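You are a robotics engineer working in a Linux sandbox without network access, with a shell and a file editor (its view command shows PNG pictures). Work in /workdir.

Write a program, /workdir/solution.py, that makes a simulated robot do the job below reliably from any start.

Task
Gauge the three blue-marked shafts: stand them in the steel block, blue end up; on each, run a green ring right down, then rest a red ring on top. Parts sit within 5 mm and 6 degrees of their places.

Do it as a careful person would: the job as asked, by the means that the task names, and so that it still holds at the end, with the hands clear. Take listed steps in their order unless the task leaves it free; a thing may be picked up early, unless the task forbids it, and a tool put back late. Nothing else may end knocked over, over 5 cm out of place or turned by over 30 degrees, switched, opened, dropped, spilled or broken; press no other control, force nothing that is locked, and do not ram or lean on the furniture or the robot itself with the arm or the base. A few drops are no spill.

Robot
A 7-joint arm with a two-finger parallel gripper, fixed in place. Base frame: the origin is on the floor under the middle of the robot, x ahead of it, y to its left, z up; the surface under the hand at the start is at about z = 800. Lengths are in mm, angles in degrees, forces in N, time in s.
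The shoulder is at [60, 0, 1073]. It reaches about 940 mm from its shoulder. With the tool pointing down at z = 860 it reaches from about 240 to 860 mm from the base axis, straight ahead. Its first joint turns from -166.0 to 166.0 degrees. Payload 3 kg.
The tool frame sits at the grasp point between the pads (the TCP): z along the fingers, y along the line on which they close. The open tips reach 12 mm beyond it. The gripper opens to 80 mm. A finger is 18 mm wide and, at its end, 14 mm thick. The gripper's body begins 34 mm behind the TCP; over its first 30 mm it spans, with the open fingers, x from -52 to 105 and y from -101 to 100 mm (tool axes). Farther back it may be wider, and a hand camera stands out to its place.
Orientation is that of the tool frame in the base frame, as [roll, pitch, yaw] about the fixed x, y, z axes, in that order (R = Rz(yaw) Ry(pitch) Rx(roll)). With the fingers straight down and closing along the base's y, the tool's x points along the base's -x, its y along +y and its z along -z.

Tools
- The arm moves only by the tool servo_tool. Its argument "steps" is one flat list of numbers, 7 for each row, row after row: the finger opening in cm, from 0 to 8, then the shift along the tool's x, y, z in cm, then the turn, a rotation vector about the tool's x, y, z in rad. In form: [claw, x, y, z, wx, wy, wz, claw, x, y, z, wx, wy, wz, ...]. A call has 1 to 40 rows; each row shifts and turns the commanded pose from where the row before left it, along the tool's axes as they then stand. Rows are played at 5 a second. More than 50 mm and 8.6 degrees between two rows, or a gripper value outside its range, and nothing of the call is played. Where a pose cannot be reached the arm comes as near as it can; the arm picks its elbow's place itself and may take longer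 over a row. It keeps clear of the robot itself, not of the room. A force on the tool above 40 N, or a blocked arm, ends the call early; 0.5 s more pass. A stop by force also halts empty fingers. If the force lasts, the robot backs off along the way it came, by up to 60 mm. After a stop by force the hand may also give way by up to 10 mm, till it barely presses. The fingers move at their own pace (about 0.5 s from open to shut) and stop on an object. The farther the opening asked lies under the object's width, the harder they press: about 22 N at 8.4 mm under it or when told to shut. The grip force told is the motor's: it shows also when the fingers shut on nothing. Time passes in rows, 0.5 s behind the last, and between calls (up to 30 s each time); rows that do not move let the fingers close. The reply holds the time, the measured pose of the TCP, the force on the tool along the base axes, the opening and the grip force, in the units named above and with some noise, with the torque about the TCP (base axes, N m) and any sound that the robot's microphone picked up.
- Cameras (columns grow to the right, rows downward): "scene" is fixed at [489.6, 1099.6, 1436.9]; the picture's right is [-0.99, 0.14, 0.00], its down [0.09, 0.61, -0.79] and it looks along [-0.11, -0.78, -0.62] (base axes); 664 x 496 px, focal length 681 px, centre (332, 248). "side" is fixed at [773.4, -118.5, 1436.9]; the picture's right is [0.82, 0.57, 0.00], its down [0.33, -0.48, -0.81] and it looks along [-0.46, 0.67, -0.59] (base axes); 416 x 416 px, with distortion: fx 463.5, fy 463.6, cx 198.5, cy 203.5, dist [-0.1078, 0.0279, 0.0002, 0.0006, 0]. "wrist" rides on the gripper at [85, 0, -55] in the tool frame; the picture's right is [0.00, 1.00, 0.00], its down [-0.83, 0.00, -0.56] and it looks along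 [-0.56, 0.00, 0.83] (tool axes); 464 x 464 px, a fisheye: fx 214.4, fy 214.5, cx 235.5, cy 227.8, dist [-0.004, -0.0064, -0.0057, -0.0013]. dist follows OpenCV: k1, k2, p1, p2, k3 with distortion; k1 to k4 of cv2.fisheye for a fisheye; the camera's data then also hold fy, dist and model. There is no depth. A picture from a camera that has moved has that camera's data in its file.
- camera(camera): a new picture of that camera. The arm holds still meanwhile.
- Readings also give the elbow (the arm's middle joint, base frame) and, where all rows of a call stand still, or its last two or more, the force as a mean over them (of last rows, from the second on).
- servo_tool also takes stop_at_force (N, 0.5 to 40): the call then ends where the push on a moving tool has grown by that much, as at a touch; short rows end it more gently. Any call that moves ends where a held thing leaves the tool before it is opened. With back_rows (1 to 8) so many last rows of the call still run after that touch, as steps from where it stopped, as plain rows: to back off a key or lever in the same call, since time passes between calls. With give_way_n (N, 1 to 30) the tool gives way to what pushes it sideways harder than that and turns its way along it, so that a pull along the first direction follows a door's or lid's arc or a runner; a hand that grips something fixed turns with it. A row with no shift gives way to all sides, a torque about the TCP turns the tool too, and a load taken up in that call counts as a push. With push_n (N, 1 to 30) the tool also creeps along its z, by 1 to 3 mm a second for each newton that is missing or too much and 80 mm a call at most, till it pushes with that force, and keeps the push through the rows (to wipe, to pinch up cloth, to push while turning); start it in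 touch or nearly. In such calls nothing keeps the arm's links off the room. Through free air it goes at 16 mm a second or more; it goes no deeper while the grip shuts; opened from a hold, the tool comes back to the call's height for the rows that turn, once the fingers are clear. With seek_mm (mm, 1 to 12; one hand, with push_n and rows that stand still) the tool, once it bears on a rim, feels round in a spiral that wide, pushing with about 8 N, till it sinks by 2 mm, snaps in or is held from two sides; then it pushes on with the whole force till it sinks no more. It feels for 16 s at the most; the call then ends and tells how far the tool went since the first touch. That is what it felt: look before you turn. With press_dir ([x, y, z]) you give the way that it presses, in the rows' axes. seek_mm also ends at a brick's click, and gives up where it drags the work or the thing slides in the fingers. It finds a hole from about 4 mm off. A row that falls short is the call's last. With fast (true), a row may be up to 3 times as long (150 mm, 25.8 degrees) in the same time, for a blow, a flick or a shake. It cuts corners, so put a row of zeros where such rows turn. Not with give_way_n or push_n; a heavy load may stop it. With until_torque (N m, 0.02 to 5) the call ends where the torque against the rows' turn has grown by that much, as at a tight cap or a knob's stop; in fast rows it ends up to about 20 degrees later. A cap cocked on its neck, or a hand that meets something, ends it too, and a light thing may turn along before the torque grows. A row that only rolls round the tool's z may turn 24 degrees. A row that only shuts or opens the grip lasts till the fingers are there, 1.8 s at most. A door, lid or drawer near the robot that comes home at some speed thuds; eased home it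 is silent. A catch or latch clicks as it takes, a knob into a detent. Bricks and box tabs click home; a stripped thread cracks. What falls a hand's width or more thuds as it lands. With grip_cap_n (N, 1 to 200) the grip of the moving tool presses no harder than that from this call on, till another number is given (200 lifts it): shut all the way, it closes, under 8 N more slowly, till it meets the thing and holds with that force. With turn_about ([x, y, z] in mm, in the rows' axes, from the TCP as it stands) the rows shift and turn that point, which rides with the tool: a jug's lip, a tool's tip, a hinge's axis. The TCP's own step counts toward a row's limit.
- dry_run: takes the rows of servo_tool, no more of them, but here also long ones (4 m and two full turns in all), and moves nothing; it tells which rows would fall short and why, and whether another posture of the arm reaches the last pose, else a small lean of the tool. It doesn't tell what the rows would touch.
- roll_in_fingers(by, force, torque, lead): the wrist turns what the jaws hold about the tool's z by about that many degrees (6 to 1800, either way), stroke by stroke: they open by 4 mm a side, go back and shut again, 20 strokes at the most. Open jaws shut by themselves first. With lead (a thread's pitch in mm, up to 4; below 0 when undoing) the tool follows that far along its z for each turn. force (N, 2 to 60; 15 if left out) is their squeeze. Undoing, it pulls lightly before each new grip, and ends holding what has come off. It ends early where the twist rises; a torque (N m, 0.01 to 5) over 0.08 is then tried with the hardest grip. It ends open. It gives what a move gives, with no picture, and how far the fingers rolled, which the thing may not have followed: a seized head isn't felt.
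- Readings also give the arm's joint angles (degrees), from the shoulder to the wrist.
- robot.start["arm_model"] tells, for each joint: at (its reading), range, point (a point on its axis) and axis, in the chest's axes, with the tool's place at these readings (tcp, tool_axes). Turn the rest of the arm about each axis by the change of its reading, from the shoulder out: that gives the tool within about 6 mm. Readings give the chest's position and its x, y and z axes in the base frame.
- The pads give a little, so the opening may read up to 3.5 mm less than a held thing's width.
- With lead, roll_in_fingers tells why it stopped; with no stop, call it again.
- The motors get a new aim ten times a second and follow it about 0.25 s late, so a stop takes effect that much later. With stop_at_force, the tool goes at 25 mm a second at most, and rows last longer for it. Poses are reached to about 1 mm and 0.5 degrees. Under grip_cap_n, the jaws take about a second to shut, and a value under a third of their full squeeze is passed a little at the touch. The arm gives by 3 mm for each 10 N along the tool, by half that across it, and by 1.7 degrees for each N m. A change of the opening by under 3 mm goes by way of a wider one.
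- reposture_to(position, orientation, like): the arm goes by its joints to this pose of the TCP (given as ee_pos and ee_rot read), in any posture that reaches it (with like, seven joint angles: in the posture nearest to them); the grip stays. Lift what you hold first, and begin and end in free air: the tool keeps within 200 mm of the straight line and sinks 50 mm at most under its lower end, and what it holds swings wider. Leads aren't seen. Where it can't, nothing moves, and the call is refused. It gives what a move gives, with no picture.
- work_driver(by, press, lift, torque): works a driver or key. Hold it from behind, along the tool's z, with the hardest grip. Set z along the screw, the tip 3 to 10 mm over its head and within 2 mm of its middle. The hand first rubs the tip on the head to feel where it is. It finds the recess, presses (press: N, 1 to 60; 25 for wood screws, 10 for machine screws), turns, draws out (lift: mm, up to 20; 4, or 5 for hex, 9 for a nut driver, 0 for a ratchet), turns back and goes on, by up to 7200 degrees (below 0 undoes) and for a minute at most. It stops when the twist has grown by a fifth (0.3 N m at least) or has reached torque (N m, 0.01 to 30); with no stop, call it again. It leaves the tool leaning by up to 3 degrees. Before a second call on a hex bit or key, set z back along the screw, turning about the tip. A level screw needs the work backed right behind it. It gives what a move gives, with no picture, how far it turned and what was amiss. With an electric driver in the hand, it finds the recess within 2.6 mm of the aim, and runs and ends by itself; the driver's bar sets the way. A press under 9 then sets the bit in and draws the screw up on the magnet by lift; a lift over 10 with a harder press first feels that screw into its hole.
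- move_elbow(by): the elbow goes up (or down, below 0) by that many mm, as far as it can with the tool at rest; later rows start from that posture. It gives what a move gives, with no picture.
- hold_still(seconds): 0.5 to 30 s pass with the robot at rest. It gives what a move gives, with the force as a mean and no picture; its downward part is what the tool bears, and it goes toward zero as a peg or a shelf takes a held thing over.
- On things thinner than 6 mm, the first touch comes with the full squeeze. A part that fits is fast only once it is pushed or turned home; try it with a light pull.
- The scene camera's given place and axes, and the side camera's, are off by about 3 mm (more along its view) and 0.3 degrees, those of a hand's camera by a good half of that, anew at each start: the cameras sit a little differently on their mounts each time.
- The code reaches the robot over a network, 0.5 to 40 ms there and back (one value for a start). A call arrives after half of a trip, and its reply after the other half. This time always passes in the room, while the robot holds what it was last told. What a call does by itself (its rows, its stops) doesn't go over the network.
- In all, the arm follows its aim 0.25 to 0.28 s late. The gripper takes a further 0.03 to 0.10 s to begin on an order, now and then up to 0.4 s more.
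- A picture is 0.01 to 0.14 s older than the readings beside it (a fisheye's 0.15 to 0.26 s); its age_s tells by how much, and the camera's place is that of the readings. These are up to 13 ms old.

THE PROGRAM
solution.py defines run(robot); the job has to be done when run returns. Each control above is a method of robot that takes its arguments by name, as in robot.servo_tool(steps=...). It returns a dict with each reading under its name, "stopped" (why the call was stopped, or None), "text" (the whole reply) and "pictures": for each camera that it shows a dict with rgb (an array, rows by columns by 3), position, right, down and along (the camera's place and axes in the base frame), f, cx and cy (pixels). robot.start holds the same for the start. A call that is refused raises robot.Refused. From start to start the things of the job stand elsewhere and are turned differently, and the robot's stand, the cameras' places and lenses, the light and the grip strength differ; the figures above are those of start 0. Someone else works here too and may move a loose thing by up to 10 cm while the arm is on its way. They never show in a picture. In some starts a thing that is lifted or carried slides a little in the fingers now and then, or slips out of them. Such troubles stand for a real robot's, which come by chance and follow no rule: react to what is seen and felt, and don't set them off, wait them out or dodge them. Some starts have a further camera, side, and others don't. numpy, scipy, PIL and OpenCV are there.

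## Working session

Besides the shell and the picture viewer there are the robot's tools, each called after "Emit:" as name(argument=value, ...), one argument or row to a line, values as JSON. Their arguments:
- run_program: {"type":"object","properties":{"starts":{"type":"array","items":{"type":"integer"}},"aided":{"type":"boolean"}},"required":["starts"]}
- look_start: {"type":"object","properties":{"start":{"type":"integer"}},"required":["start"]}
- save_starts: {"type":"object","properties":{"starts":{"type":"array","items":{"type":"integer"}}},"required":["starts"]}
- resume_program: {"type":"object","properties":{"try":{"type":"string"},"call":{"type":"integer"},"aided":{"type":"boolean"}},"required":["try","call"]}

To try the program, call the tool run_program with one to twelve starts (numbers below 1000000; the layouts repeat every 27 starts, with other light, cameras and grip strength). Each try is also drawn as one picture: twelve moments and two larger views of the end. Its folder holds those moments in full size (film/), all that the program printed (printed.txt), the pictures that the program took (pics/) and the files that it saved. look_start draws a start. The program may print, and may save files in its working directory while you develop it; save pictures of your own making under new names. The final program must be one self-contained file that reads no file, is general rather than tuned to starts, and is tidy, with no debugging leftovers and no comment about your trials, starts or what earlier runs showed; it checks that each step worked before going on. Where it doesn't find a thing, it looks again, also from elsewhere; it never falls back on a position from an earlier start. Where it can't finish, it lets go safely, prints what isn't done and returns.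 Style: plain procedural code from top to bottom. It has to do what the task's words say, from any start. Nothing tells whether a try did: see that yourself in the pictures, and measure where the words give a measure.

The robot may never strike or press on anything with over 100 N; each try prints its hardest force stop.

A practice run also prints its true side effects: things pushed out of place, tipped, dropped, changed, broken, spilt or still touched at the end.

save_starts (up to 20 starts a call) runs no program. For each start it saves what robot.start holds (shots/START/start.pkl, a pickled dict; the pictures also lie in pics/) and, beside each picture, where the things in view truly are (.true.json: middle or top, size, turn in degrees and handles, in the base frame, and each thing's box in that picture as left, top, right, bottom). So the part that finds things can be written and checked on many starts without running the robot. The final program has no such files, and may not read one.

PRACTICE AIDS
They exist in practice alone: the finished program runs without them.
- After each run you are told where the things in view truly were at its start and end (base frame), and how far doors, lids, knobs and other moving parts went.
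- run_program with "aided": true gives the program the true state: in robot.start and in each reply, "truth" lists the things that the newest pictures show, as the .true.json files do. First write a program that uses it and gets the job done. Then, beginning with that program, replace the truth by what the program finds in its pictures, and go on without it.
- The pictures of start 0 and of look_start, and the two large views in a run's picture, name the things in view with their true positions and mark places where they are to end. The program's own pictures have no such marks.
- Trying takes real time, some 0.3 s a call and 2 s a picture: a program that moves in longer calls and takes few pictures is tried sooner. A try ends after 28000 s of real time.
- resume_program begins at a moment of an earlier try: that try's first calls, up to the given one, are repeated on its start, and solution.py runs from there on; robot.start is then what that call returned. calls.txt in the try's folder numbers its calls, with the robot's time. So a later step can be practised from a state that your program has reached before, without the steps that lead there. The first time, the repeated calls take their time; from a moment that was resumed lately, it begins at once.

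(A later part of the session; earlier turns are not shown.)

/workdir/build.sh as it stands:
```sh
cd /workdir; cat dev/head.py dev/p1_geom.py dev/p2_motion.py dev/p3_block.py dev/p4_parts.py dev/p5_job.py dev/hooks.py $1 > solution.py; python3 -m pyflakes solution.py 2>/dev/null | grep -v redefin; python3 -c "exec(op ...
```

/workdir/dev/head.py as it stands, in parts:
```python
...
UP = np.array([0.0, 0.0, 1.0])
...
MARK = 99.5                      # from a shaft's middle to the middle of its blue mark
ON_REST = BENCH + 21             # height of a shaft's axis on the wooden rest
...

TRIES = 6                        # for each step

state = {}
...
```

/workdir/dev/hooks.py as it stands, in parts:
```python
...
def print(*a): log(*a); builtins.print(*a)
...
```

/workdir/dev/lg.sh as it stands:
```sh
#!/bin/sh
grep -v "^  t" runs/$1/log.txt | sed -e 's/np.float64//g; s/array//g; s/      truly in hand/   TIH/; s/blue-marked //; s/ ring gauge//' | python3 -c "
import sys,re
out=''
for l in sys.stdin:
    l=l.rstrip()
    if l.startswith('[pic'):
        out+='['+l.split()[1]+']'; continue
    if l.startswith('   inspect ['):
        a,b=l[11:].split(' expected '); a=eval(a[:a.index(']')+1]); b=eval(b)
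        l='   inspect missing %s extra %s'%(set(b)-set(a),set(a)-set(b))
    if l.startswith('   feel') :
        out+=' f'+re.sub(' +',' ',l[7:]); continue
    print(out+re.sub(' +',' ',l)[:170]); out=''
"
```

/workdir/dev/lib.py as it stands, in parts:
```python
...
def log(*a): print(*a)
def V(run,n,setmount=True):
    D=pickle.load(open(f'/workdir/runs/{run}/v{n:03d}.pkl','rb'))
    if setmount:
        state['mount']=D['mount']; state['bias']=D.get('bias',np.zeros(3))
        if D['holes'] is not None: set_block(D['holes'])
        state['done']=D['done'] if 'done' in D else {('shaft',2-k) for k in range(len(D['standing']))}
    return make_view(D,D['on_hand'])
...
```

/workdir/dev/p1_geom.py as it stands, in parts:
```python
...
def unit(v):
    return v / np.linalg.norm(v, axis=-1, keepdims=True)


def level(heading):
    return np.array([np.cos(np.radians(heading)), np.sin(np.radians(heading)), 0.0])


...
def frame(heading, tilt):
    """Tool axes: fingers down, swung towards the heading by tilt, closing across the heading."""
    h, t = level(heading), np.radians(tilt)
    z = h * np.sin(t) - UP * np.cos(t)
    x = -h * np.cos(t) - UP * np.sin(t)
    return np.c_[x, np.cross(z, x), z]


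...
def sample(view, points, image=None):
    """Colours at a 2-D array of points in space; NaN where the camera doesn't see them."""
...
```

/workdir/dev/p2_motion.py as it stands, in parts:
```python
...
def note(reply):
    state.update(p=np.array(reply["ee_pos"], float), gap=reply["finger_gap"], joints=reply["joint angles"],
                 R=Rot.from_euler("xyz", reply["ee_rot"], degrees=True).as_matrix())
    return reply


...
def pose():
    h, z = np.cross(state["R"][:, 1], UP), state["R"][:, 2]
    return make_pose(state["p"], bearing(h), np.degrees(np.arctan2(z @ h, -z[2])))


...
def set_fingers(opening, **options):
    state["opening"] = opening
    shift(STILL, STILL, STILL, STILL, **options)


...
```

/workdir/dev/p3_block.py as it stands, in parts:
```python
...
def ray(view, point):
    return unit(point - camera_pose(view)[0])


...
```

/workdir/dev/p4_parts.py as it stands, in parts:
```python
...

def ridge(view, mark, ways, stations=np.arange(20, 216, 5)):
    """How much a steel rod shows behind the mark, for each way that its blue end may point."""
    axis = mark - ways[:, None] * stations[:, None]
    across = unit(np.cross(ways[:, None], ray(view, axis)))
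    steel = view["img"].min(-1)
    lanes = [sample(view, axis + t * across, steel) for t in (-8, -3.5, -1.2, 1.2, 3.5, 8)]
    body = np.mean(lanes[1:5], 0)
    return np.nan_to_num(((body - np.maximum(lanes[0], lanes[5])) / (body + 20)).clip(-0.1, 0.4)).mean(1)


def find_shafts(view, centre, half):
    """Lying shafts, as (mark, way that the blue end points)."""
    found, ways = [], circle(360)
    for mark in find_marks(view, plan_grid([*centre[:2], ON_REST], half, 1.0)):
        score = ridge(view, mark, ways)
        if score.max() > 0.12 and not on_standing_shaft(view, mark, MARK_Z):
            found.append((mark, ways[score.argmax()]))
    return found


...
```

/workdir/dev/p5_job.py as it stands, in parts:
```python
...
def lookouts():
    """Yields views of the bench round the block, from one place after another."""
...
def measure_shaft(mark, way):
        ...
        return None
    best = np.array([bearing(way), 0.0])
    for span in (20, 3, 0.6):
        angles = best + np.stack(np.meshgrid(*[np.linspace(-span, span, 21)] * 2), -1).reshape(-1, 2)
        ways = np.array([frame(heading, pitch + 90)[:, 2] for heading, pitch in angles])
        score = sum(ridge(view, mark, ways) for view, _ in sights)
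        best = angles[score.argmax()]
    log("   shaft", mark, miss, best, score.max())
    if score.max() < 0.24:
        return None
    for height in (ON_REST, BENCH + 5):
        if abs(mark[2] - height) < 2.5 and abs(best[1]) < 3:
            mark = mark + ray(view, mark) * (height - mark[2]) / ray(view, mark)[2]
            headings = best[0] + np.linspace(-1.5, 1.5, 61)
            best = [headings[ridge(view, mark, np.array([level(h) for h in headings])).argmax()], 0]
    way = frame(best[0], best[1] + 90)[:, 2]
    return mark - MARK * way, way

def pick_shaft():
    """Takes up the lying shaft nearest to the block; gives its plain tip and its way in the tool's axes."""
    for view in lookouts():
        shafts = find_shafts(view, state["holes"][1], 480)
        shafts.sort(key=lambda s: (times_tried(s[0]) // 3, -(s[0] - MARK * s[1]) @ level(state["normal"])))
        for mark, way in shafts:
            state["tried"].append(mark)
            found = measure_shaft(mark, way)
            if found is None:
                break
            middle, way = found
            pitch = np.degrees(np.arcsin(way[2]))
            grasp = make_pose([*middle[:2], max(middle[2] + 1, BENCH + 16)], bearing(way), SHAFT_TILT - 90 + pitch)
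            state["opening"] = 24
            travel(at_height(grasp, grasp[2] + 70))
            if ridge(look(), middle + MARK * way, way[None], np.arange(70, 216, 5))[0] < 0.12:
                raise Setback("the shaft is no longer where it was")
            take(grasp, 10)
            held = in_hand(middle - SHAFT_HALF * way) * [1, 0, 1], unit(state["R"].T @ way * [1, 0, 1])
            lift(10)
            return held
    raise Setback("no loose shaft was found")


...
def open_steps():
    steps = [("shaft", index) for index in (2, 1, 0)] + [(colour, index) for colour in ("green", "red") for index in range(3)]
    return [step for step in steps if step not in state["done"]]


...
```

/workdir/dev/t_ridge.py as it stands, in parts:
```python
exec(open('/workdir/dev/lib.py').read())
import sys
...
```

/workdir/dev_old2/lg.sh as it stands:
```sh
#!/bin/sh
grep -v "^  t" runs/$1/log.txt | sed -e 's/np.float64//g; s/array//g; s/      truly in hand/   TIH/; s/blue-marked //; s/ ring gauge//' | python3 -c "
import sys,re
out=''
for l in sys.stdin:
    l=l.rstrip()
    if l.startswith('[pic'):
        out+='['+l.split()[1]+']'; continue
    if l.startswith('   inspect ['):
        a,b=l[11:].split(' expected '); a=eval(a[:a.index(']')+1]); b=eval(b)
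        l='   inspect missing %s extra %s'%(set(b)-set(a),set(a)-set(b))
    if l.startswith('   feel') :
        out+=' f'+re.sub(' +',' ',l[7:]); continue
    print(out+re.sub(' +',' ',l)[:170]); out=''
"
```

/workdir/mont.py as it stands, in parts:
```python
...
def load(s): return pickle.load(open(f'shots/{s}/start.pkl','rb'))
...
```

```bash
cd /workdir; python3 - <<'E'
p='dev/p4_parts.py'; s=open(p).read()
old=s[s.index('def ridge('):s.index('def find_shafts(')]
open('/tmp/old_ridge.py','w').write(old.replace('def ridge','def ridge0'))
s=s.replace(old,'''def ridge(view, mark, ways, stations=np.arange(20, 216, 5)):
    """How much a bright or grey rod shows behind the mark, for each way that its blue end may point."""
    axis = mark - ways[:, None] * stations[:, None]
    across = unit(np.cross(ways[:, None], ray(view, axis)))
    lanes = np.array([sample(view, axis + t * across) for t in (-8, -3.5, -1.2, 1.2, 3.5, 8)]).clip(0)
    bright = lanes.min(-1) / (lanes[1:5].min(-1).mean(0) + 20)
    grey = (lanes.min(-1) + 10) / (lanes.max(-1) + 10)
    contrast = [cue[1:5].mean(0) - np.maximum(cue[0], cue[5]) for cue in (bright, grey)]
    return np.nan_to_num(contrast).clip(-0.1, 0.4).mean((0, 2))


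''')
s=s.replace("if score.max() > 0.12 and not on_standing_shaft","if score.max() > ROD and not on_standing_shaft")
open(p,'w').write(s)
p='dev/head.py'; s=open(p).read()
s=s.replace('''TRIES = 6   ''','''ROD = 0.07                       # the least contrast of a lying shaft
TRIES = 6   ''')
open(p,'w').write(s)
p='dev/p5_job.py'; s=open(p).read()
s=s.replace("if score.max() < 0.24:","if score.max() < 2 * ROD:").replace("np.arange(70, 216, 5))[0] < 0.12:","np.arange(70, 216, 5))[0] < ROD:")
s=s.replace('''    for view in lookouts():
        shafts = find_shafts(view, state["holes"][1], 480)
''','''    for count, view in enumerate(lookouts()):
        shafts = find_shafts(view, state["holes"][1], 480)
        if count < 3 and len(shafts) < sum(part == "shaft" for part, _ in open_steps()):
            continue
''')
open(p,'w').write(s)
E
cat > dev/t_ridge2.py <<'E'
exec(open('/workdir/dev/lib.py').read()); exec(open('/tmp/old_ridge.py').read())
import sys
D=[];S=[];P=[]
for run in sorted(os.path.basename(r) for a in sys.argv[1:] for r in glob.glob('/workdir/runs/'+a)):
    L=open(f'/workdir/runs/{run}/log.txt').read().split('\n'); n=0; 
    for l in L:
        if l.startswith('[pic'):
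            n=int(l.split()[1])
            if 'pick_shaft' in l:
                v=V(run,n); P.append([f(v,mark,way[None],np.arange(70,216,5))[0] for f in (ridge0,ridge)]+[ridge(v,mark+d*np.cross(UP,way),way[None],np.arange(70,216,5))[0] for d in (3,5,8,20)])
        if l.startswith('   shaft ['):
            x=[float(t) for t in l.replace('[',' ').replace(']',' ').split()[1:]]
            mark=np.array(x[:3]); v=V(run,n); v0=V(run,n-1)
            mark = mark + ray(v, mark) * (ON_REST - mark[2]) / ray(v, mark)[2]
            H=x[4]+np.linspace(-1.5,1.5,61); W=np.array([level(h) for h in H])
            a=H[ridge0(v,mark,W).argmax()]; b=H[ridge(v,mark,W).argmax()]; way=level(b)
            ts=[t for t in v['truth'] or [] if 'marked' in t['name'] and np.linalg.norm(mark-MARK*way-t['centre'])<8]
            e=[(mark-MARK*level(h)-ts[0]['centre'])@np.cross(UP,way) for h in (a,b)] if ts else [np.nan]*2
            D.append([b-a,*e]); S.append((ridge(v,mark,W)+ridge(v0,mark,W)).max())
D=np.array(D); print(len(D),np.nanmean(D,0),np.nanstd(D,0),np.nanmax(abs(D),0)); print(np.percentile(S,[0,5,50])); print(np.percentile(P,[0,5,50,95,100],axis=0).T)
E
python3 dev/t_ridge2.py '03[0123]*'
```

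```text
95 [-0.1  -0.31 -0.19] [0.2  0.57 0.42] [0.7  1.8  0.96]
[0.37 0.38 0.61]
[[ 0.33  0.35  0.39  0.4   0.4 ]
 [ 0.25  0.28  0.32  0.34  0.35]
 [ 0.02  0.1   0.2   0.26  0.27]
 [-0.1  -0.09 -0.07  0.01  0.05]
 [-0.1  -0.1  -0.1  -0.09 -0.09]
 [-0.08 -0.05 -0.03 -0.01 -0.  ]]
```

```bash
cd /workdir; sh build.sh; for r in runs/03[012]*; do python3 - $r <<'E'
import re,sys,numpy as np
d=sys.argv[1]; out=[]; last=None
for l in open(d+'/log.txt'):
    if l.startswith('[pic'): who=l.split()[3].strip(']'); n=l.split()[1]
    m=re.match(r'\s+truly in hand (.*?) \[(.*?)\] \[(.*?)\] (\S+) (\S+)',l)
    if m:
        p=np.array(m[2].split(),float)
        if abs(p[1])<8:
            if who=='take': last=p
            elif who in('stand_shaft','place_ring') and last is not None and np.linalg.norm(p-last)>1.7: out.append('%s %s %s t%s'%(n,m[1][:3],(p-last).round(1),m[5]))
print(d.split('/')[-1],out)
E
done
```

```text
030_start60 []
030_start61 ['45 gre [-0.9 -0.6  4.7] t0']
030_start62 []
030_start63 []
030_start64 []
030_start65 ['37 gre [-0.8 -0.9  3. ] t1']
030_start66 []
030_start67 []
031_start60 []
031_start62 []
031_start65 ['62 red [0.  0.3 4. ] t1']
031_start66 []
032_start68 []
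032_start69 ['63 red [55.6 -7.2 -4.7] t0']
032_start70 ['12 blu [ 1.1 -0.2  2.2] t89']
032_start71 ['62 red [0.8 0.5 4.8] t0']
032_start72 ['22 blu [ 0.7 -0.3  1.6] t90']
032_start73 []
032_start74 []
032_start75 ['44 gre [0.  0.3 3.5] t0', '58 red [ 0.5 -0.1  4.2] t1']
032_start76 []
032_start77 []
032_start79 ['28 blu [-0.1  0.6  2.1] t89']
032_start80 []
```

```bash
cd /workdir; ls shots | wc -l; ls shots/3 shots/3/pics; ls runs/033_start1070 | grep -v pkl; python3 - <<'E'
import pickle,glob,os,json,numpy as np
def shot(L):
    out=[]
    for s in (L,L+27):
        for f in glob.glob(f'/workdir/shots/{s}/**/*.true.json',recursive=True):
            J=json.load(open(f)); J=J if isinstance(J,list) else J.get('things',J.get('truth'))
            out+=J
    return out
for run in sorted(r for a in ['017*','02[089]*','03[012]*'] for r in glob.glob('/workdir/runs/'+a)):
    L=int(run.split('start')[1])%27; S=shot(L); odd=set()
    for f in sorted(glob.glob(run+'/v*.pkl'))[:7]:
        for t in pickle.load(open(f,'rb')).get('truth') or []:
            same=[np.array(s.get('centre',s.get('top'))) for s in S if s['name']==t['name']]
            if same and min(np.linalg.norm(c-t['centre']) for c in same)>6: odd.add((t['name'],tuple(t['centre']),len({tuple(c) for c in same})))
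    if odd: print(os.path.basename(run),odd)
E
```

```text
40
shots/3:
pics
start.pkl

shots/3/pics:
000_scene.json
000_scene.png
000_scene.true.json
000_side.json
000_side.png
000_side.true.json
000_wrist.json
000_wrist.png
000_wrist.true.json
calls.txt
film
film.png
log.txt
pics
printed.txt
solution.py
017_start59 {('notched comb', (329.0, 696.0, 811.0), 2)}
020_start2 {('notched comb', (223.0, 802.0, 811.0), 2)}
028_start2 {('notched comb', (223.0, 802.0, 811.0), 2)}
029_start2 {('notched comb', (223.0, 802.0, 811.0), 2)}
```

```bash
cd /workdir; cat > dev/inject.py <<'E'

# ---- development: test of the recovery by letting parts go on the way
_follow = follow
INJ = {"seen": []}
def follow(rows, **options):
    f = sys._getframe(1); names = []
    while f: names.append(f.f_code.co_name); f = f.f_back
    if "rng" not in INJ:
        INJ["rng"] = rng = np.random.default_rng(int(state["robot"].start["pictures"]["scene"]["rgb"].sum()))
        INJ["plan"] = {k: (int(rng.integers(n)), rng.uniform(0.1, 1)) for k, n in PLAN.items()}; log("   inject plan", INJ["plan"])
    key = "<".join(names[:2])
    if key in INJ["plan"] and state["opening"] == 0 and "withdraw" not in names:
        INJ["seen"].append(key); nth, frac = INJ["plan"][key]
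        if INJ["seen"].count(key) == nth + 1:
            k = max(1, int(frac * len(rows))); rows = rows + [rows[-1]] * 4
            state["trail"] += rows[:k + 2]
            p, R = state["p"], state["R"]; out = []
            for i, row in enumerate(rows[:k + 2]):
                q, Q = row[:3], frame(*row[3:])
                out.append([0 if i < k else (state["gap"] + 8) / 10, *(R.T @ (q - p) / 10), *Rot.from_matrix(R.T @ Q).as_rotvec()]); p, R = q, Q
            for first in range(0, len(out), 40): note(state["robot"].servo_tool(steps=np.ravel(out[first:first + 40]).tolist()))
            log("   INJECTED", key, nth, round(frac, 2), pose()); set_fingers(0)
            return False
    return _follow(rows, **options)
E
echo 'PLAN = {"glide<place_ring": 6, "lift<pick_shaft": 3}' > /tmp/plan.py; cat /tmp/plan.py dev/inject.py > /tmp/inj.py; sh build.sh /tmp/inj.py
```

```text
(no output)
```

Emit:
run_program(
  starts=[81,82,85,87,89,91],
  aided=true,
)

```text
start 81: the program ran to its end; ended at 1042 s after 433 calls; force stops 0; side effects: red ring on the floor; picture: runs/034_start81/film.png
truly, at the start (base frame, mm): blue-marked shaft middle [418.0, 423.0, 821.0], turned -44.0 degrees; blue-marked shaft middle [447.0, 450.0, 821.0], turned -44.0 degrees; blue-marked shaft middle [476.0, 477.0, 821.0], turned -44.0 degrees; green ring gauge middle [332.0, 653.0, 805.0], turned -57.0 degrees; green ring gauge middle [284.0, 602.0, 805.0], turned 149.0 degrees; green ring gauge middle [219.0, 552.0, 805.0], turned 151.0 degrees; red ring gauge middle [580.0, 396.0, 805.0], turned -116.0 degrees; red ring gauge middle [392.0, 564.0, 805.0], turned -89.0 degrees; red ring gauge middle [671.0, 439.0, 805.0], turned 130.0 degrees; stiff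 lot tag middle [131.0, 711.0, 834.0], turned -45.0 degrees; tag stand middle [131.0, 711.0, 810.0], turned -45.0 degrees
truly, at the end (base frame, mm): blue-marked shaft middle [555.0, 503.0, 933.0], turned -60.0 degrees; blue-marked shaft middle [515.0, 543.0, 933.0], turned 86.0 degrees; blue-marked shaft middle [475.0, 583.0, 933.0], turned 129.0 degrees; green ring gauge middle [555.0, 503.0, 843.0], turned -41.0 degrees; green ring gauge middle [515.0, 543.0, 843.0], turned 120.0 degrees; green ring gauge middle [475.0, 583.0, 843.0], turned 85.0 degrees; red ring gauge middle [135.0, 201.0, 5.0], turned 24.0 degrees; red ring gauge middle [555.0, 504.0, 1050.0], turned -10.0 degrees; red ring gauge middle [515.0, 543.0, 1051.0], turned 116.0 degrees; long shaft rest middle [447.0, 450.0, 811.0], turned -44.0 degrees; gauge block middle [515.0, 543.0, 819.0], turned -45.0 degrees; reject crate middle [573.0, 728.0, 837.0], turned -45.0 degrees; idle roller middle [765.0, 468.0, 850.0], turned to 0.0 degrees (shut 0.0, open 360.0); power key of the roller stand middle [744.0, 447.0, 821.0], slid to -0.0 (shut 0.0, open 2.0); notched comb middle [284.0, 741.0, 811.0], turned -45.0 degrees; driven roller middle [784.0, 487.0, 850.0], turned to 0.0 degrees (shut 0.0, open 360.0)
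truly, parts that move: idle roller turns from 0 (shut) to 360 (open) degrees: 0 at the start, 0 to 0 on the way, 0 at the end; power key of the roller stand slides from 0 (shut) to 2 (open) mm: -0 at the start, -0 to -0 on the way, -0 at the end; driven roller turns from 0 (shut) to 360 (open) degrees: 0 at the start, 0 to 0 on the way, 0 at the end; right bench drawer slides from 0 (shut) to 340 (open) mm: 0 at the start, 0 to 0 on the way, 0 at the end
Setback: the shaft does not go into its hole
Setback: a move was cut short
Setback: no loose red ring was found
Setback: no loose red ring was found
Setback: no loose red ring was found
Setback: no loose red ring was found
Setback: no loose red ring was found
Setback: no loose red ring was found
Not done: red ring at the left hole

start 82: the program ran to its end; ended at 657 s after 290 calls; force stops 0; side effects: none; picture: runs/034_start82/film.png
truly, at the start (base frame, mm): blue-marked shaft middle [394.0, 497.0, 821.0], turned -45.0 degrees; blue-marked shaft middle [424.0, 523.0, 821.0], turned -45.0 degrees; blue-marked shaft middle [454.0, 550.0, 821.0], turned -45.0 degrees; green ring gauge middle [409.0, 703.0, 805.0], turned 85.0 degrees; green ring gauge middle [554.0, 399.0, 805.0], turned -11.0 degrees; green ring gauge middle [193.0, 703.0, 805.0], turned -14.0 degrees; red ring gauge middle [664.0, 323.0, 805.0], turned 66.0 degrees; red ring gauge middle [617.0, 441.0, 805.0], turned 80.0 degrees; red ring gauge middle [641.0, 516.0, 805.0], turned -108.0 degrees; long shaft rest middle [424.0, 523.0, 811.0], turned -45.0 degrees
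truly, at the end (base frame, mm): blue-marked shaft middle [554.0, 574.0, 933.0], turned 168.0 degrees; blue-marked shaft middle [515.0, 614.0, 933.0], turned -59.0 degrees; blue-marked shaft middle [475.0, 654.0, 933.0], turned 166.0 degrees; green ring gauge middle [554.0, 575.0, 843.0], turned 153.0 degrees; green ring gauge middle [515.0, 614.0, 843.0], turned 0.0 degrees; green ring gauge middle [474.0, 654.0, 843.0], turned -71.0 degrees; red ring gauge middle [475.0, 654.0, 1050.0], turned 86.0 degrees; red ring gauge middle [554.0, 575.0, 1050.0], turned 108.0 degrees; red ring gauge middle [514.0, 614.0, 1050.0], turned -102.0 degrees; long shaft rest middle [425.0, 524.0, 811.0], turned -45.0 degrees; gauge block middle [515.0, 614.0, 819.0], turned -45.0 degrees; reject crate middle [572.0, 799.0, 837.0], turned -45.0 degrees; idle roller middle [765.0, 539.0, 850.0], turned to 0.0 degrees (shut 0.0, open 360.0); power key of the roller stand middle [744.0, 518.0, 821.0], slid to -0.0 (shut 0.0, open 2.0); notched comb middle [284.0, 812.0, 811.0], turned -45.0 degrees; driven roller middle [784.0, 558.0, 850.0], turned to 0.0 degrees (shut 0.0, open 360.0)
truly, parts that move: power key of the roller stand slides from 0 (shut) to 2 (open) mm: -0 at the start, -0 to -0 on the way, -0 at the end; idle roller turns from 0 (shut) to 360 (open) degrees: 0 at the start, 0 to 0 on the way, 0 at the end; right bench drawer slides from 0 (shut) to 340 (open) mm: 0 at the start, 0 to 0 on the way, 0 at the end; driven roller turns from 0 (shut) to 360 (open) degrees: 0 at the start, 0 to 0 on the way, 0 at the end; digital scale tare button slides from 0 (shut) to 2 (open) mm: -0 at the start, -0 to -0 on the way, -0 at the end
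Setback: the part slipped out of the fingers
Setback: a move was cut short

start 85: the program ran to its end; ended at 812 s after 356 calls; force stops 0; side effects: none; picture: runs/034_start85/film.png
truly, at the start (base frame, mm): blue-marked shaft middle [359.0, 390.0, 821.0], turned -45.0 degrees; blue-marked shaft middle [389.0, 417.0, 821.0], turned -45.0 degrees; blue-marked shaft middle [419.0, 444.0, 821.0], turned -45.0 degrees; green ring gauge middle [266.0, 605.0, 805.0], turned -64.0 degrees; green ring gauge middle [242.0, 527.0, 805.0], turned 47.0 degrees; green ring gauge middle [365.0, 664.0, 805.0], turned 9.0 degrees; red ring gauge middle [213.0, 480.0, 805.0], turned 177.0 degrees; red ring gauge middle [499.0, 270.0, 805.0], turned -103.0 degrees; red ring gauge middle [603.0, 375.0, 805.0], turned -70.0 degrees; long shaft rest middle [389.0, 417.0, 811.0], turned -45.0 degrees; gauge block middle [479.0, 508.0, 819.0], turned -45.0 degrees
truly, at the end (base frame, mm): blue-marked shaft middle [519.0, 468.0, 933.0], turned 130.0 degrees; blue-marked shaft middle [479.0, 508.0, 933.0], turned -119.0 degrees; blue-marked shaft middle [440.0, 547.0, 933.0], turned 28.0 degrees; green ring gauge middle [479.0, 508.0, 843.0], turned -90.0 degrees; green ring gauge middle [440.0, 547.0, 843.0], turned -2.0 degrees; green ring gauge middle [519.0, 468.0, 843.0], turned 55.0 degrees; red ring gauge middle [276.0, 753.0, 816.0], turned 21.0 degrees; red ring gauge middle [519.0, 468.0, 1050.0], turned -68.0 degrees; red ring gauge middle [479.0, 508.0, 1051.0], turned -57.0 degrees; long shaft rest middle [391.0, 419.0, 811.0], turned -45.0 degrees; gauge block middle [479.0, 508.0, 819.0], turned -45.0 degrees; reject crate middle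 [537.0, 693.0, 837.0], turned -45.0 degrees; idle roller middle [729.0, 432.0, 850.0], turned to 0.0 degrees (shut 0.0, open 360.0); power key of the roller stand middle [709.0, 412.0, 821.0], slid to -0.0 (shut 0.0, open 2.0); notched comb middle [248.0, 705.0, 811.0], turned -45.0 degrees; driven roller middle [748.0, 451.0, 850.0], turned to 0.0 degrees (shut 0.0, open 360.0)
truly, parts that move: idle roller turns from 0 (shut) to 360 (open) degrees: 0 at the start, 0 to 0 on the way, 0 at the end; power key of the roller stand slides from 0 (shut) to 2 (open) mm: -0 at the start, -0 to -0 on the way, -0 at the end; right bench drawer slides from 0 (shut) to 340 (open) mm: 0 at the start, 0 to 0 on the way, 0 at the end; driven roller turns from 0 (shut) to 360 (open) degrees: 0 at the start, 0 to 0 on the way, 0 at the end
Setback: the part slipped out of the fingers
Setback: a move was cut short
Setback: no loose red ring was found
Setback: no loose red ring was found
Setback: no loose red ring was found
Setback: no loose red ring was found
Setback: no loose red ring was found
Not done: red ring at the left hole

start 87: the program ran to its end; ended at 648 s after 290 calls; force stops 0; side effects: none; picture: runs/034_start87/film.png
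truly, at the start (base frame, mm): blue-marked shaft middle [465.0, 355.0, 821.0], turned -45.0 degrees; blue-marked shaft middle [495.0, 382.0, 821.0], turned -45.0 degrees; blue-marked shaft middle [525.0, 409.0, 821.0], turned -45.0 degrees; green ring gauge middle [322.0, 575.0, 805.0], turned 66.0 degrees; green ring gauge middle [339.0, 466.0, 805.0], turned -33.0 degrees; green ring gauge middle [491.0, 615.0, 805.0], turned -89.0 degrees; red ring gauge middle [731.0, 366.0, 805.0], turned 140.0 degrees; red ring gauge middle [707.0, 279.0, 805.0], turned -76.0 degrees; red ring gauge middle [628.0, 203.0, 805.0], turned -162.0 degrees; long shaft rest middle [495.0, 382.0, 811.0], turned -45.0 degrees; gauge block middle [585.0, 472.0, 819.0], turned -45.0 degrees
truly, at the end (base frame, mm): blue-marked shaft middle [625.0, 433.0, 933.0], turned 61.0 degrees; blue-marked shaft middle [585.0, 473.0, 933.0], turned 137.0 degrees; blue-marked shaft middle [546.0, 512.0, 933.0], turned 46.0 degrees; green ring gauge middle [546.0, 512.0, 843.0], turned 49.0 degrees; green ring gauge middle [585.0, 473.0, 843.0], turned -110.0 degrees; green ring gauge middle [625.0, 433.0, 843.0], turned -25.0 degrees; red ring gauge middle [546.0, 512.0, 1051.0], turned 125.0 degrees; red ring gauge middle [625.0, 434.0, 1051.0], turned -33.0 degrees; red ring gauge middle [585.0, 472.0, 1051.0], turned -136.0 degrees; long shaft rest middle [495.0, 382.0, 811.0], turned -45.0 degrees; gauge block middle [585.0, 472.0, 819.0], turned -45.0 degrees; reject crate middle [643.0, 658.0, 837.0], turned -45.0 degrees; idle roller middle [835.0, 397.0, 850.0], turned to 0.0 degrees (shut 0.0, open 360.0); power key of the roller stand middle [815.0, 376.0, 821.0], slid to -0.0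 (shut 0.0, open 2.0); notched comb middle [355.0, 670.0, 811.0], turned -45.0 degrees; driven roller middle [855.0, 416.0, 850.0], turned to 0.0 degrees (shut 0.0, open 360.0)
truly, parts that move: idle roller turns from 0 (shut) to 360 (open) degrees: 0 at the start, 0 to 0 on the way, 0 at the end; power key of the roller stand slides from 0 (shut) to 2 (open) mm: -0 at the start, -0 to -0 on the way, -0 at the end; driven roller turns from 0 (shut) to 360 (open) degrees: 0 at the start, 0 to 0 on the way, 0 at the end; digital scale tare button slides from 0 (shut) to 2 (open) mm: -0 at the start, -0 to -0 on the way, -0 at the end; right bench drawer slides from 0 (shut) to 340 (open) mm: 0 at the start, 0 to 0 on the way, 0 at the end
Setback: the part slipped out of the fingers
Setback: a move was cut short

start 89: the program ran to its end; ended at 1100 s after 484 calls; force stops 0; side effects: none; picture: runs/034_start89/film.png
truly, at the start (base frame, mm): blue-marked shaft middle [473.0, 326.0, 821.0], turned -46.0 degrees; blue-marked shaft middle [503.0, 353.0, 821.0], turned -46.0 degrees; blue-marked shaft middle [533.0, 379.0, 821.0], turned -46.0 degrees; green ring gauge middle [416.0, 561.0, 805.0], turned -8.0 degrees; green ring gauge middle [481.0, 590.0, 805.0], turned 47.0 degrees; green ring gauge middle [460.0, 524.0, 805.0], turned -47.0 degrees; red ring gauge middle [723.0, 192.0, 805.0], turned 10.0 degrees; red ring gauge middle [642.0, 259.0, 805.0], turned -33.0 degrees; red ring gauge middle [732.0, 398.0, 805.0], turned 160.0 degrees
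truly, at the end (base frame, mm): blue-marked shaft middle [625.0, 433.0, 933.0], turned -19.0 degrees; blue-marked shaft middle [585.0, 474.0, 933.0], turned -75.0 degrees; blue-marked shaft middle [546.0, 512.0, 933.0], turned -130.0 degrees; green ring gauge middle [585.0, 473.0, 853.0], turned -25.0 degrees; green ring gauge middle [625.0, 433.0, 843.0], turned 112.0 degrees; green ring gauge middle [595.0, 454.0, 843.0], turned 102.0 degrees; red ring gauge middle [723.0, 192.0, 805.0], turned 10.0 degrees; red ring gauge middle [625.0, 433.0, 1050.0], turned 10.0 degrees; red ring gauge middle [722.0, 269.0, 805.0], turned 177.0 degrees; long shaft rest middle [503.0, 353.0, 811.0], turned -46.0 degrees; gauge block middle [585.0, 472.0, 819.0], turned -45.0 degrees; reject crate middle [643.0, 659.0, 837.0], turned -45.0 degrees; idle roller middle [835.0, 397.0, 850.0], turned to 0.0 degrees (shut 0.0, open 360.0); power key of the roller stand middle [815.0, 376.0, 821.0], slid to -0.0 (shut 0.0, open 2.0); notched comb middle [355.0, 670.0, 811.0], turned -45.0 degrees; driven roller middle [855.0, 416.0, 850.0], turned to 0.0 degrees (shut 0.0, open 360.0)
truly, parts that move: idle roller turns from 0 (shut) to 360 (open) degrees: 0 at the start, 0 to 0 on the way, 0 at the end; power key of the roller stand slides from 0 (shut) to 2 (open) mm: -0 at the start, -0 to -0 on the way, -0 at the end; right bench drawer slides from 0 (shut) to 340 (open) mm: 0 at the start, 0 to 0 on the way, 0 at the end; driven roller turns from 0 (shut) to 360 (open) degrees: 0 at the start, 0 to 0 on the way, 0 at the end; digital scale tare button slides from 0 (shut) to 2 (open) mm: -0 at the start, -0 to -0 on the way, -0 at the end
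Setback: the part slipped out of the fingers
Setback: a move was cut short
Setback: no loose green ring was found
Setback: no loose green ring was found
Setback: no loose green ring was found
Setback: no loose green ring was found
Setback: no loose green ring was found
Setback: no loose green ring was found
Setback: no loose green ring was found
Setback: no loose green ring was found
Setback: no loose green ring was found
Setback: no loose green ring was found
Setback: no loose green ring was found
Not done: green ring at the middle hole
Not done: green ring at the left hole
Not done: red ring at the middle hole
Not done: red ring at the left hole

start 91: the program ran to its end; ended at 868 s after 347 calls; force stops 0; side effects: none; picture: runs/034_start91/film.png
truly, at the start (base frame, mm): blue-marked shaft middle [505.0, 384.0, 821.0], turned -38.0 degrees; blue-marked shaft middle [531.0, 415.0, 821.0], turned -38.0 degrees; blue-marked shaft middle [557.0, 445.0, 821.0], turned -38.0 degrees; green ring gauge middle [452.0, 698.0, 805.0], turned 77.0 degrees; green ring gauge middle [489.0, 622.0, 805.0], turned 45.0 degrees; green ring gauge middle [521.0, 583.0, 805.0], turned 58.0 degrees; red ring gauge middle [709.0, 256.0, 805.0], turned 62.0 degrees; red ring gauge middle [754.0, 344.0, 805.0], turned 58.0 degrees; red ring gauge middle [821.0, 281.0, 805.0], turned 3.0 degrees; stiff lot tag middle [237.0, 675.0, 834.0], turned -45.0 degrees; tag stand middle [237.0, 675.0, 810.0], turned -45.0 degrees; long shaft rest middle [531.0, 415.0, 811.0], turned -38.0 degrees; notched comb middle [390.0, 706.0, 811.0], turned -45.0 degrees; notched comb middle [356.0, 733.0, 811.0], turned -45.0 degrees; notched comb middle [330.0, 767.0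, 811.0], turned -45.0 degrees; gauge block middle [621.0, 508.0, 819.0], turned -45.0 degrees
truly, at the end (base frame, mm): blue-marked shaft middle [660.0, 468.0, 933.0], turned -179.0 degrees; blue-marked shaft middle [621.0, 508.0, 933.0], turned -2.0 degrees; blue-marked shaft middle [582.0, 547.0, 933.0], turned -5.0 degrees; green ring gauge middle [621.0, 507.0, 843.0], turned 30.0 degrees; green ring gauge middle [587.0, 520.0, 843.0], turned 122.0 degrees; green ring gauge middle [660.0, 468.0, 843.0], turned 138.0 degrees; red ring gauge middle [660.0, 468.0, 1051.0], turned 107.0 degrees; red ring gauge middle [736.0, 184.0, 805.0], turned 22.0 degrees; red ring gauge middle [620.0, 508.0, 1050.0], turned 32.0 degrees; long shaft rest middle [531.0, 415.0, 811.0], turned -38.0 degrees; gauge block middle [621.0, 508.0, 819.0], turned -45.0 degrees; reject crate middle [680.0, 694.0, 837.0], turned -45.0 degrees; idle roller middle [871.0, 432.0, 850.0], turned to 0.0 degrees (shut 0.0, open 360.0); power key of the roller stand middle [850.0, 412.0, 821.0], slid to -0.0 (shut 0.0, open 2.0); notched comb middle [390.0, 706.0, 811.0], turned -45.0 degrees; driven roller middle [890.0, 451.0, 850.0], turned to 0.0 degrees (shut 0.0, open 360.0)
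truly, parts that move: idle roller turns from 0 (shut) to 360 (open) degrees: 0 at the start, 0 to 0 on the way, 0 at the end; power key of the roller stand slides from 0 (shut) to 2 (open) mm: -0 at the start, -0 to -0 on the way, -0 at the end; driven roller turns from 0 (shut) to 360 (open) degrees: 0 at the start, 0 to 0 on the way, 0 at the end; right bench drawer slides from 0 (shut) to 340 (open) mm: 0 at the start, 0 to 0 on the way, 0 at the end
Setback: the part slipped out of the fingers
Setback: a move was cut short
Setback: no loose green ring was found
Setback: there is no room to grip the green ring
Setback: there is no room to grip the green ring
Setback: there is no room to grip the green ring
Setback: there is no room to grip the green ring
Setback: there is no room to grip the green ring
Not done: green ring at the left hole
Not done: red ring at the left hole
```

```bash
cd /workdir; N=4 python3 dev/odd.py '034*' | cut -c1-200; grep -h INJECTED runs/034*/log.txt; sh dev/lg.sh 034_start81 | sed -n '/INJECTED lift/,/Setback/p' | cut -c1-420; sh build.sh
```

```text
034_start81 s2:1 s1TTTT:21 s1TT:10 s0T:4 g0:1 g1:1 g2:2 r0:1 r1:0 r1:1 r2:0 r2:0 r2:0 r2:0 r2:0 r2:0 | ease 4 aside 1 costs [1, 0, 0, 0, 0, 0, 0] let [33, 35, 33]
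     Setback: the shaft does not go into its hole
      t290 c115 follow<follow<lower_to<withdraw [448.4 451.5 839.9 136.2 -34.3] gap 9.4 [72, 33, -17, 111, -32, 49, -54] stopped in row 6: the force on the tool changed by as much a 
     Setback: a move was cut short
     Setback: no loose red ring was found
034_start82 s2:0 s2T:4 s1T:4 s0:1 g0:1 g1:5 g2:1 r0:0 r0:1 r1:1 r2:1 | ease 1 aside 1 costs [0, 0, 0, 0, 0, 0, 0, 0] let [35, 33, 35]
     Setback: the part slipped out of the fingers
     Setback: a move was cut short
      t652 c287 shift<ease_arm<inspect<gauge_shafts [ 472.7 653.7 1167.6 26.1 8.7] gap 42.1 [66, 53, -26, 26, 17, 94, 28] 'row 5 (row 5: the arm is stretched; short by 18.0 mm and 0.0 degrees)')]
034_start85 s2:1 s1:0 s1:1 s0TT:9 g0:1 g1:1 g2:2 r0:1 r1:1 r2:0 r2:0 r2:0 r2:0 r2:0 r2:0 | ease 4 aside 1 costs [0, 1, 0, 0, 0, 0, 0] let [34, 33, 34]
     Setback: the part slipped out of the fingers
     Setback: a move was cut short
     Setback: no loose red ring was found
     Setback: no loose red ring was found
034_start87 s2:1 s1:1 s0:0 s0:3 g0:1 g1:0 g1:3 g2:2 r0:1 r1:1 r2:1 | ease 0 aside 2 costs [3, 2, 0, 0, 44, 0, 0, 0, 0] let [35, 34, 36]
     Setback: the part slipped out of the fingers
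     Setback: a move was cut short
034_start89 s2:1 s1:0 s1:2 s0T:6 g0:0 g0:1 g1:1 g1:0 g1:0 g1:0 g1:0 g1:0 g2:0 g2:0 g2:0 g2:0 g2:0 g2:0 r0:1 | ease 4 aside 1 costs [21, 0, 0, 0, 0] let [31, 34]
     Setback: the part slipped out of the fingers
     Setback: a move was cut short
        inspect missing {('green', 1)} extra set() set() {}
        inspect missing {('green', 1)} extra set() set() {}
034_start91 s2:0 s2:3 s1:1 s0T:4 g0:3 g1:0 g1:4 g2:0 g2:0 g2:0 g2:0 g2:0 g2:0 r0:1 r1:1 | ease 1 aside 2 costs [0, 0, 1, 0, 38, 294, 230, 272, 256, 250, 0, 0] let [32, 30]
     Setback: the part slipped out of the fingers
     Setback: a move was cut short
     Setback: no loose green ring was found
     Setback: there is no room to grip the green ring
   INJECTED lift<pick_shaft 1 0.22 [447.5  451.1  836.2  136.19 -34.3 ]
   INJECTED glide<place_ring 4 0.91 [ 515.5  541.6 1092.7   44.7    4.7]
   INJECTED lift<pick_shaft 0 0.57 [453.9  549.9  863.5  135.04 -34.3 ]
   INJECTED glide<place_ring 3 0.52 [ 613.1  438.7 1094.    35.7    8.9]
   INJECTED lift<pick_shaft 1 0.91 [390.8 419.1 891.8 134.7 -33.9]
   INJECTED glide<place_ring 5 1.0 [ 438.5  546.1 1092.1   25.6   -0.4]
   INJECTED lift<pick_shaft 2 0.45 [465.6  354.7  863.9  135.02 -34.  ]
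   INJECTED glide<place_ring 1 0.8 [ 530.7  470.4 1094.2   46.8    0.3]
   INJECTED lift<pick_shaft 1 0.39 [503.6  351.1  849.3  134.51 -34.3 ]
   INJECTED glide<place_ring 0 0.97 [ 626.9  432.5 1089.9   63.8   -0.4]
   INJECTED lift<pick_shaft 0 0.39 [555.8 446.2 849.8 142.3 -33.9]
   INJECTED glide<place_ring 1 0.93 [ 621.1   507.2  1089.9    45.13    5.  ]
 INJECTED lift<pick_shaft 1 0.22 [447.5 451.1 836.2 136.19 -34.3 ]
[23] TIH shaft [-8.4 0.1 11.5] [ 510. 557. 1002.] -45.0 90 [877.0, 1127.0]
 f [ -0.38 0.38 838.02] f [ -0.76 -0.11 838.02] f [ 1.04 0.09 838.22][24] TIH shaft [-8.3 -0.3 12.4] [499. 556. 969.] -143.0 90 [844.0, 1094.0]
 tip 962.9 [-1. -0.4 -0.12] [ 0.16 -0.02]
 f [ 1.51 0.68 837.8 ] f [ -0.59 -1.22 838.1 ] f [ -0.57 0.59 838. ] f [ 0.93 0.79 838.1 ] f [ -0.29 -0.52 838. ][25] TIH shaft [-8.2 0.2 12.7] [500. 556. 969.] -133.0 89 [844.0, 1095.0]
 tip 962.8 [-0.2 1.6 0.1] [ 0.21 -0.11]
 f [ 0.15 0.57 838. ] f [ 0.12 -0.74 838.1 ] f [ -0.55 0.37 838.2 ] f [ 0.25 0.47 838.2 ] f [ -0.48 -0.74 838. ][26] TIH shaft [-8.3 0. 12.2] [501. 556. 968.] -127.0 88 [843.0, 1093.0]
 tip 962.9 [11. 2. -0.1] [0.31 0.09]
 f [ 1.38 0.7 837.7 ] f [ -0.72 -0.2 837.6 ] f [ 1.04 -0.53 837.76] f [ -0.71 -0.57 837.49] f [ -0.19 0.74 837.39] f [ -0.91 0.43 837.49] f [ 1.93 -0.47 837.77] f [ -0.13 -0.87 837.39][27] TIH shaft [-8.4 0.2 11.5] [505. 545. 969.] -116.0 86 [843.0, 1094.0]
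 tip 962.8 [-4.4 1.4 0.1] [0.4 0.11]
Setback: the shaft does not go into its hole
```

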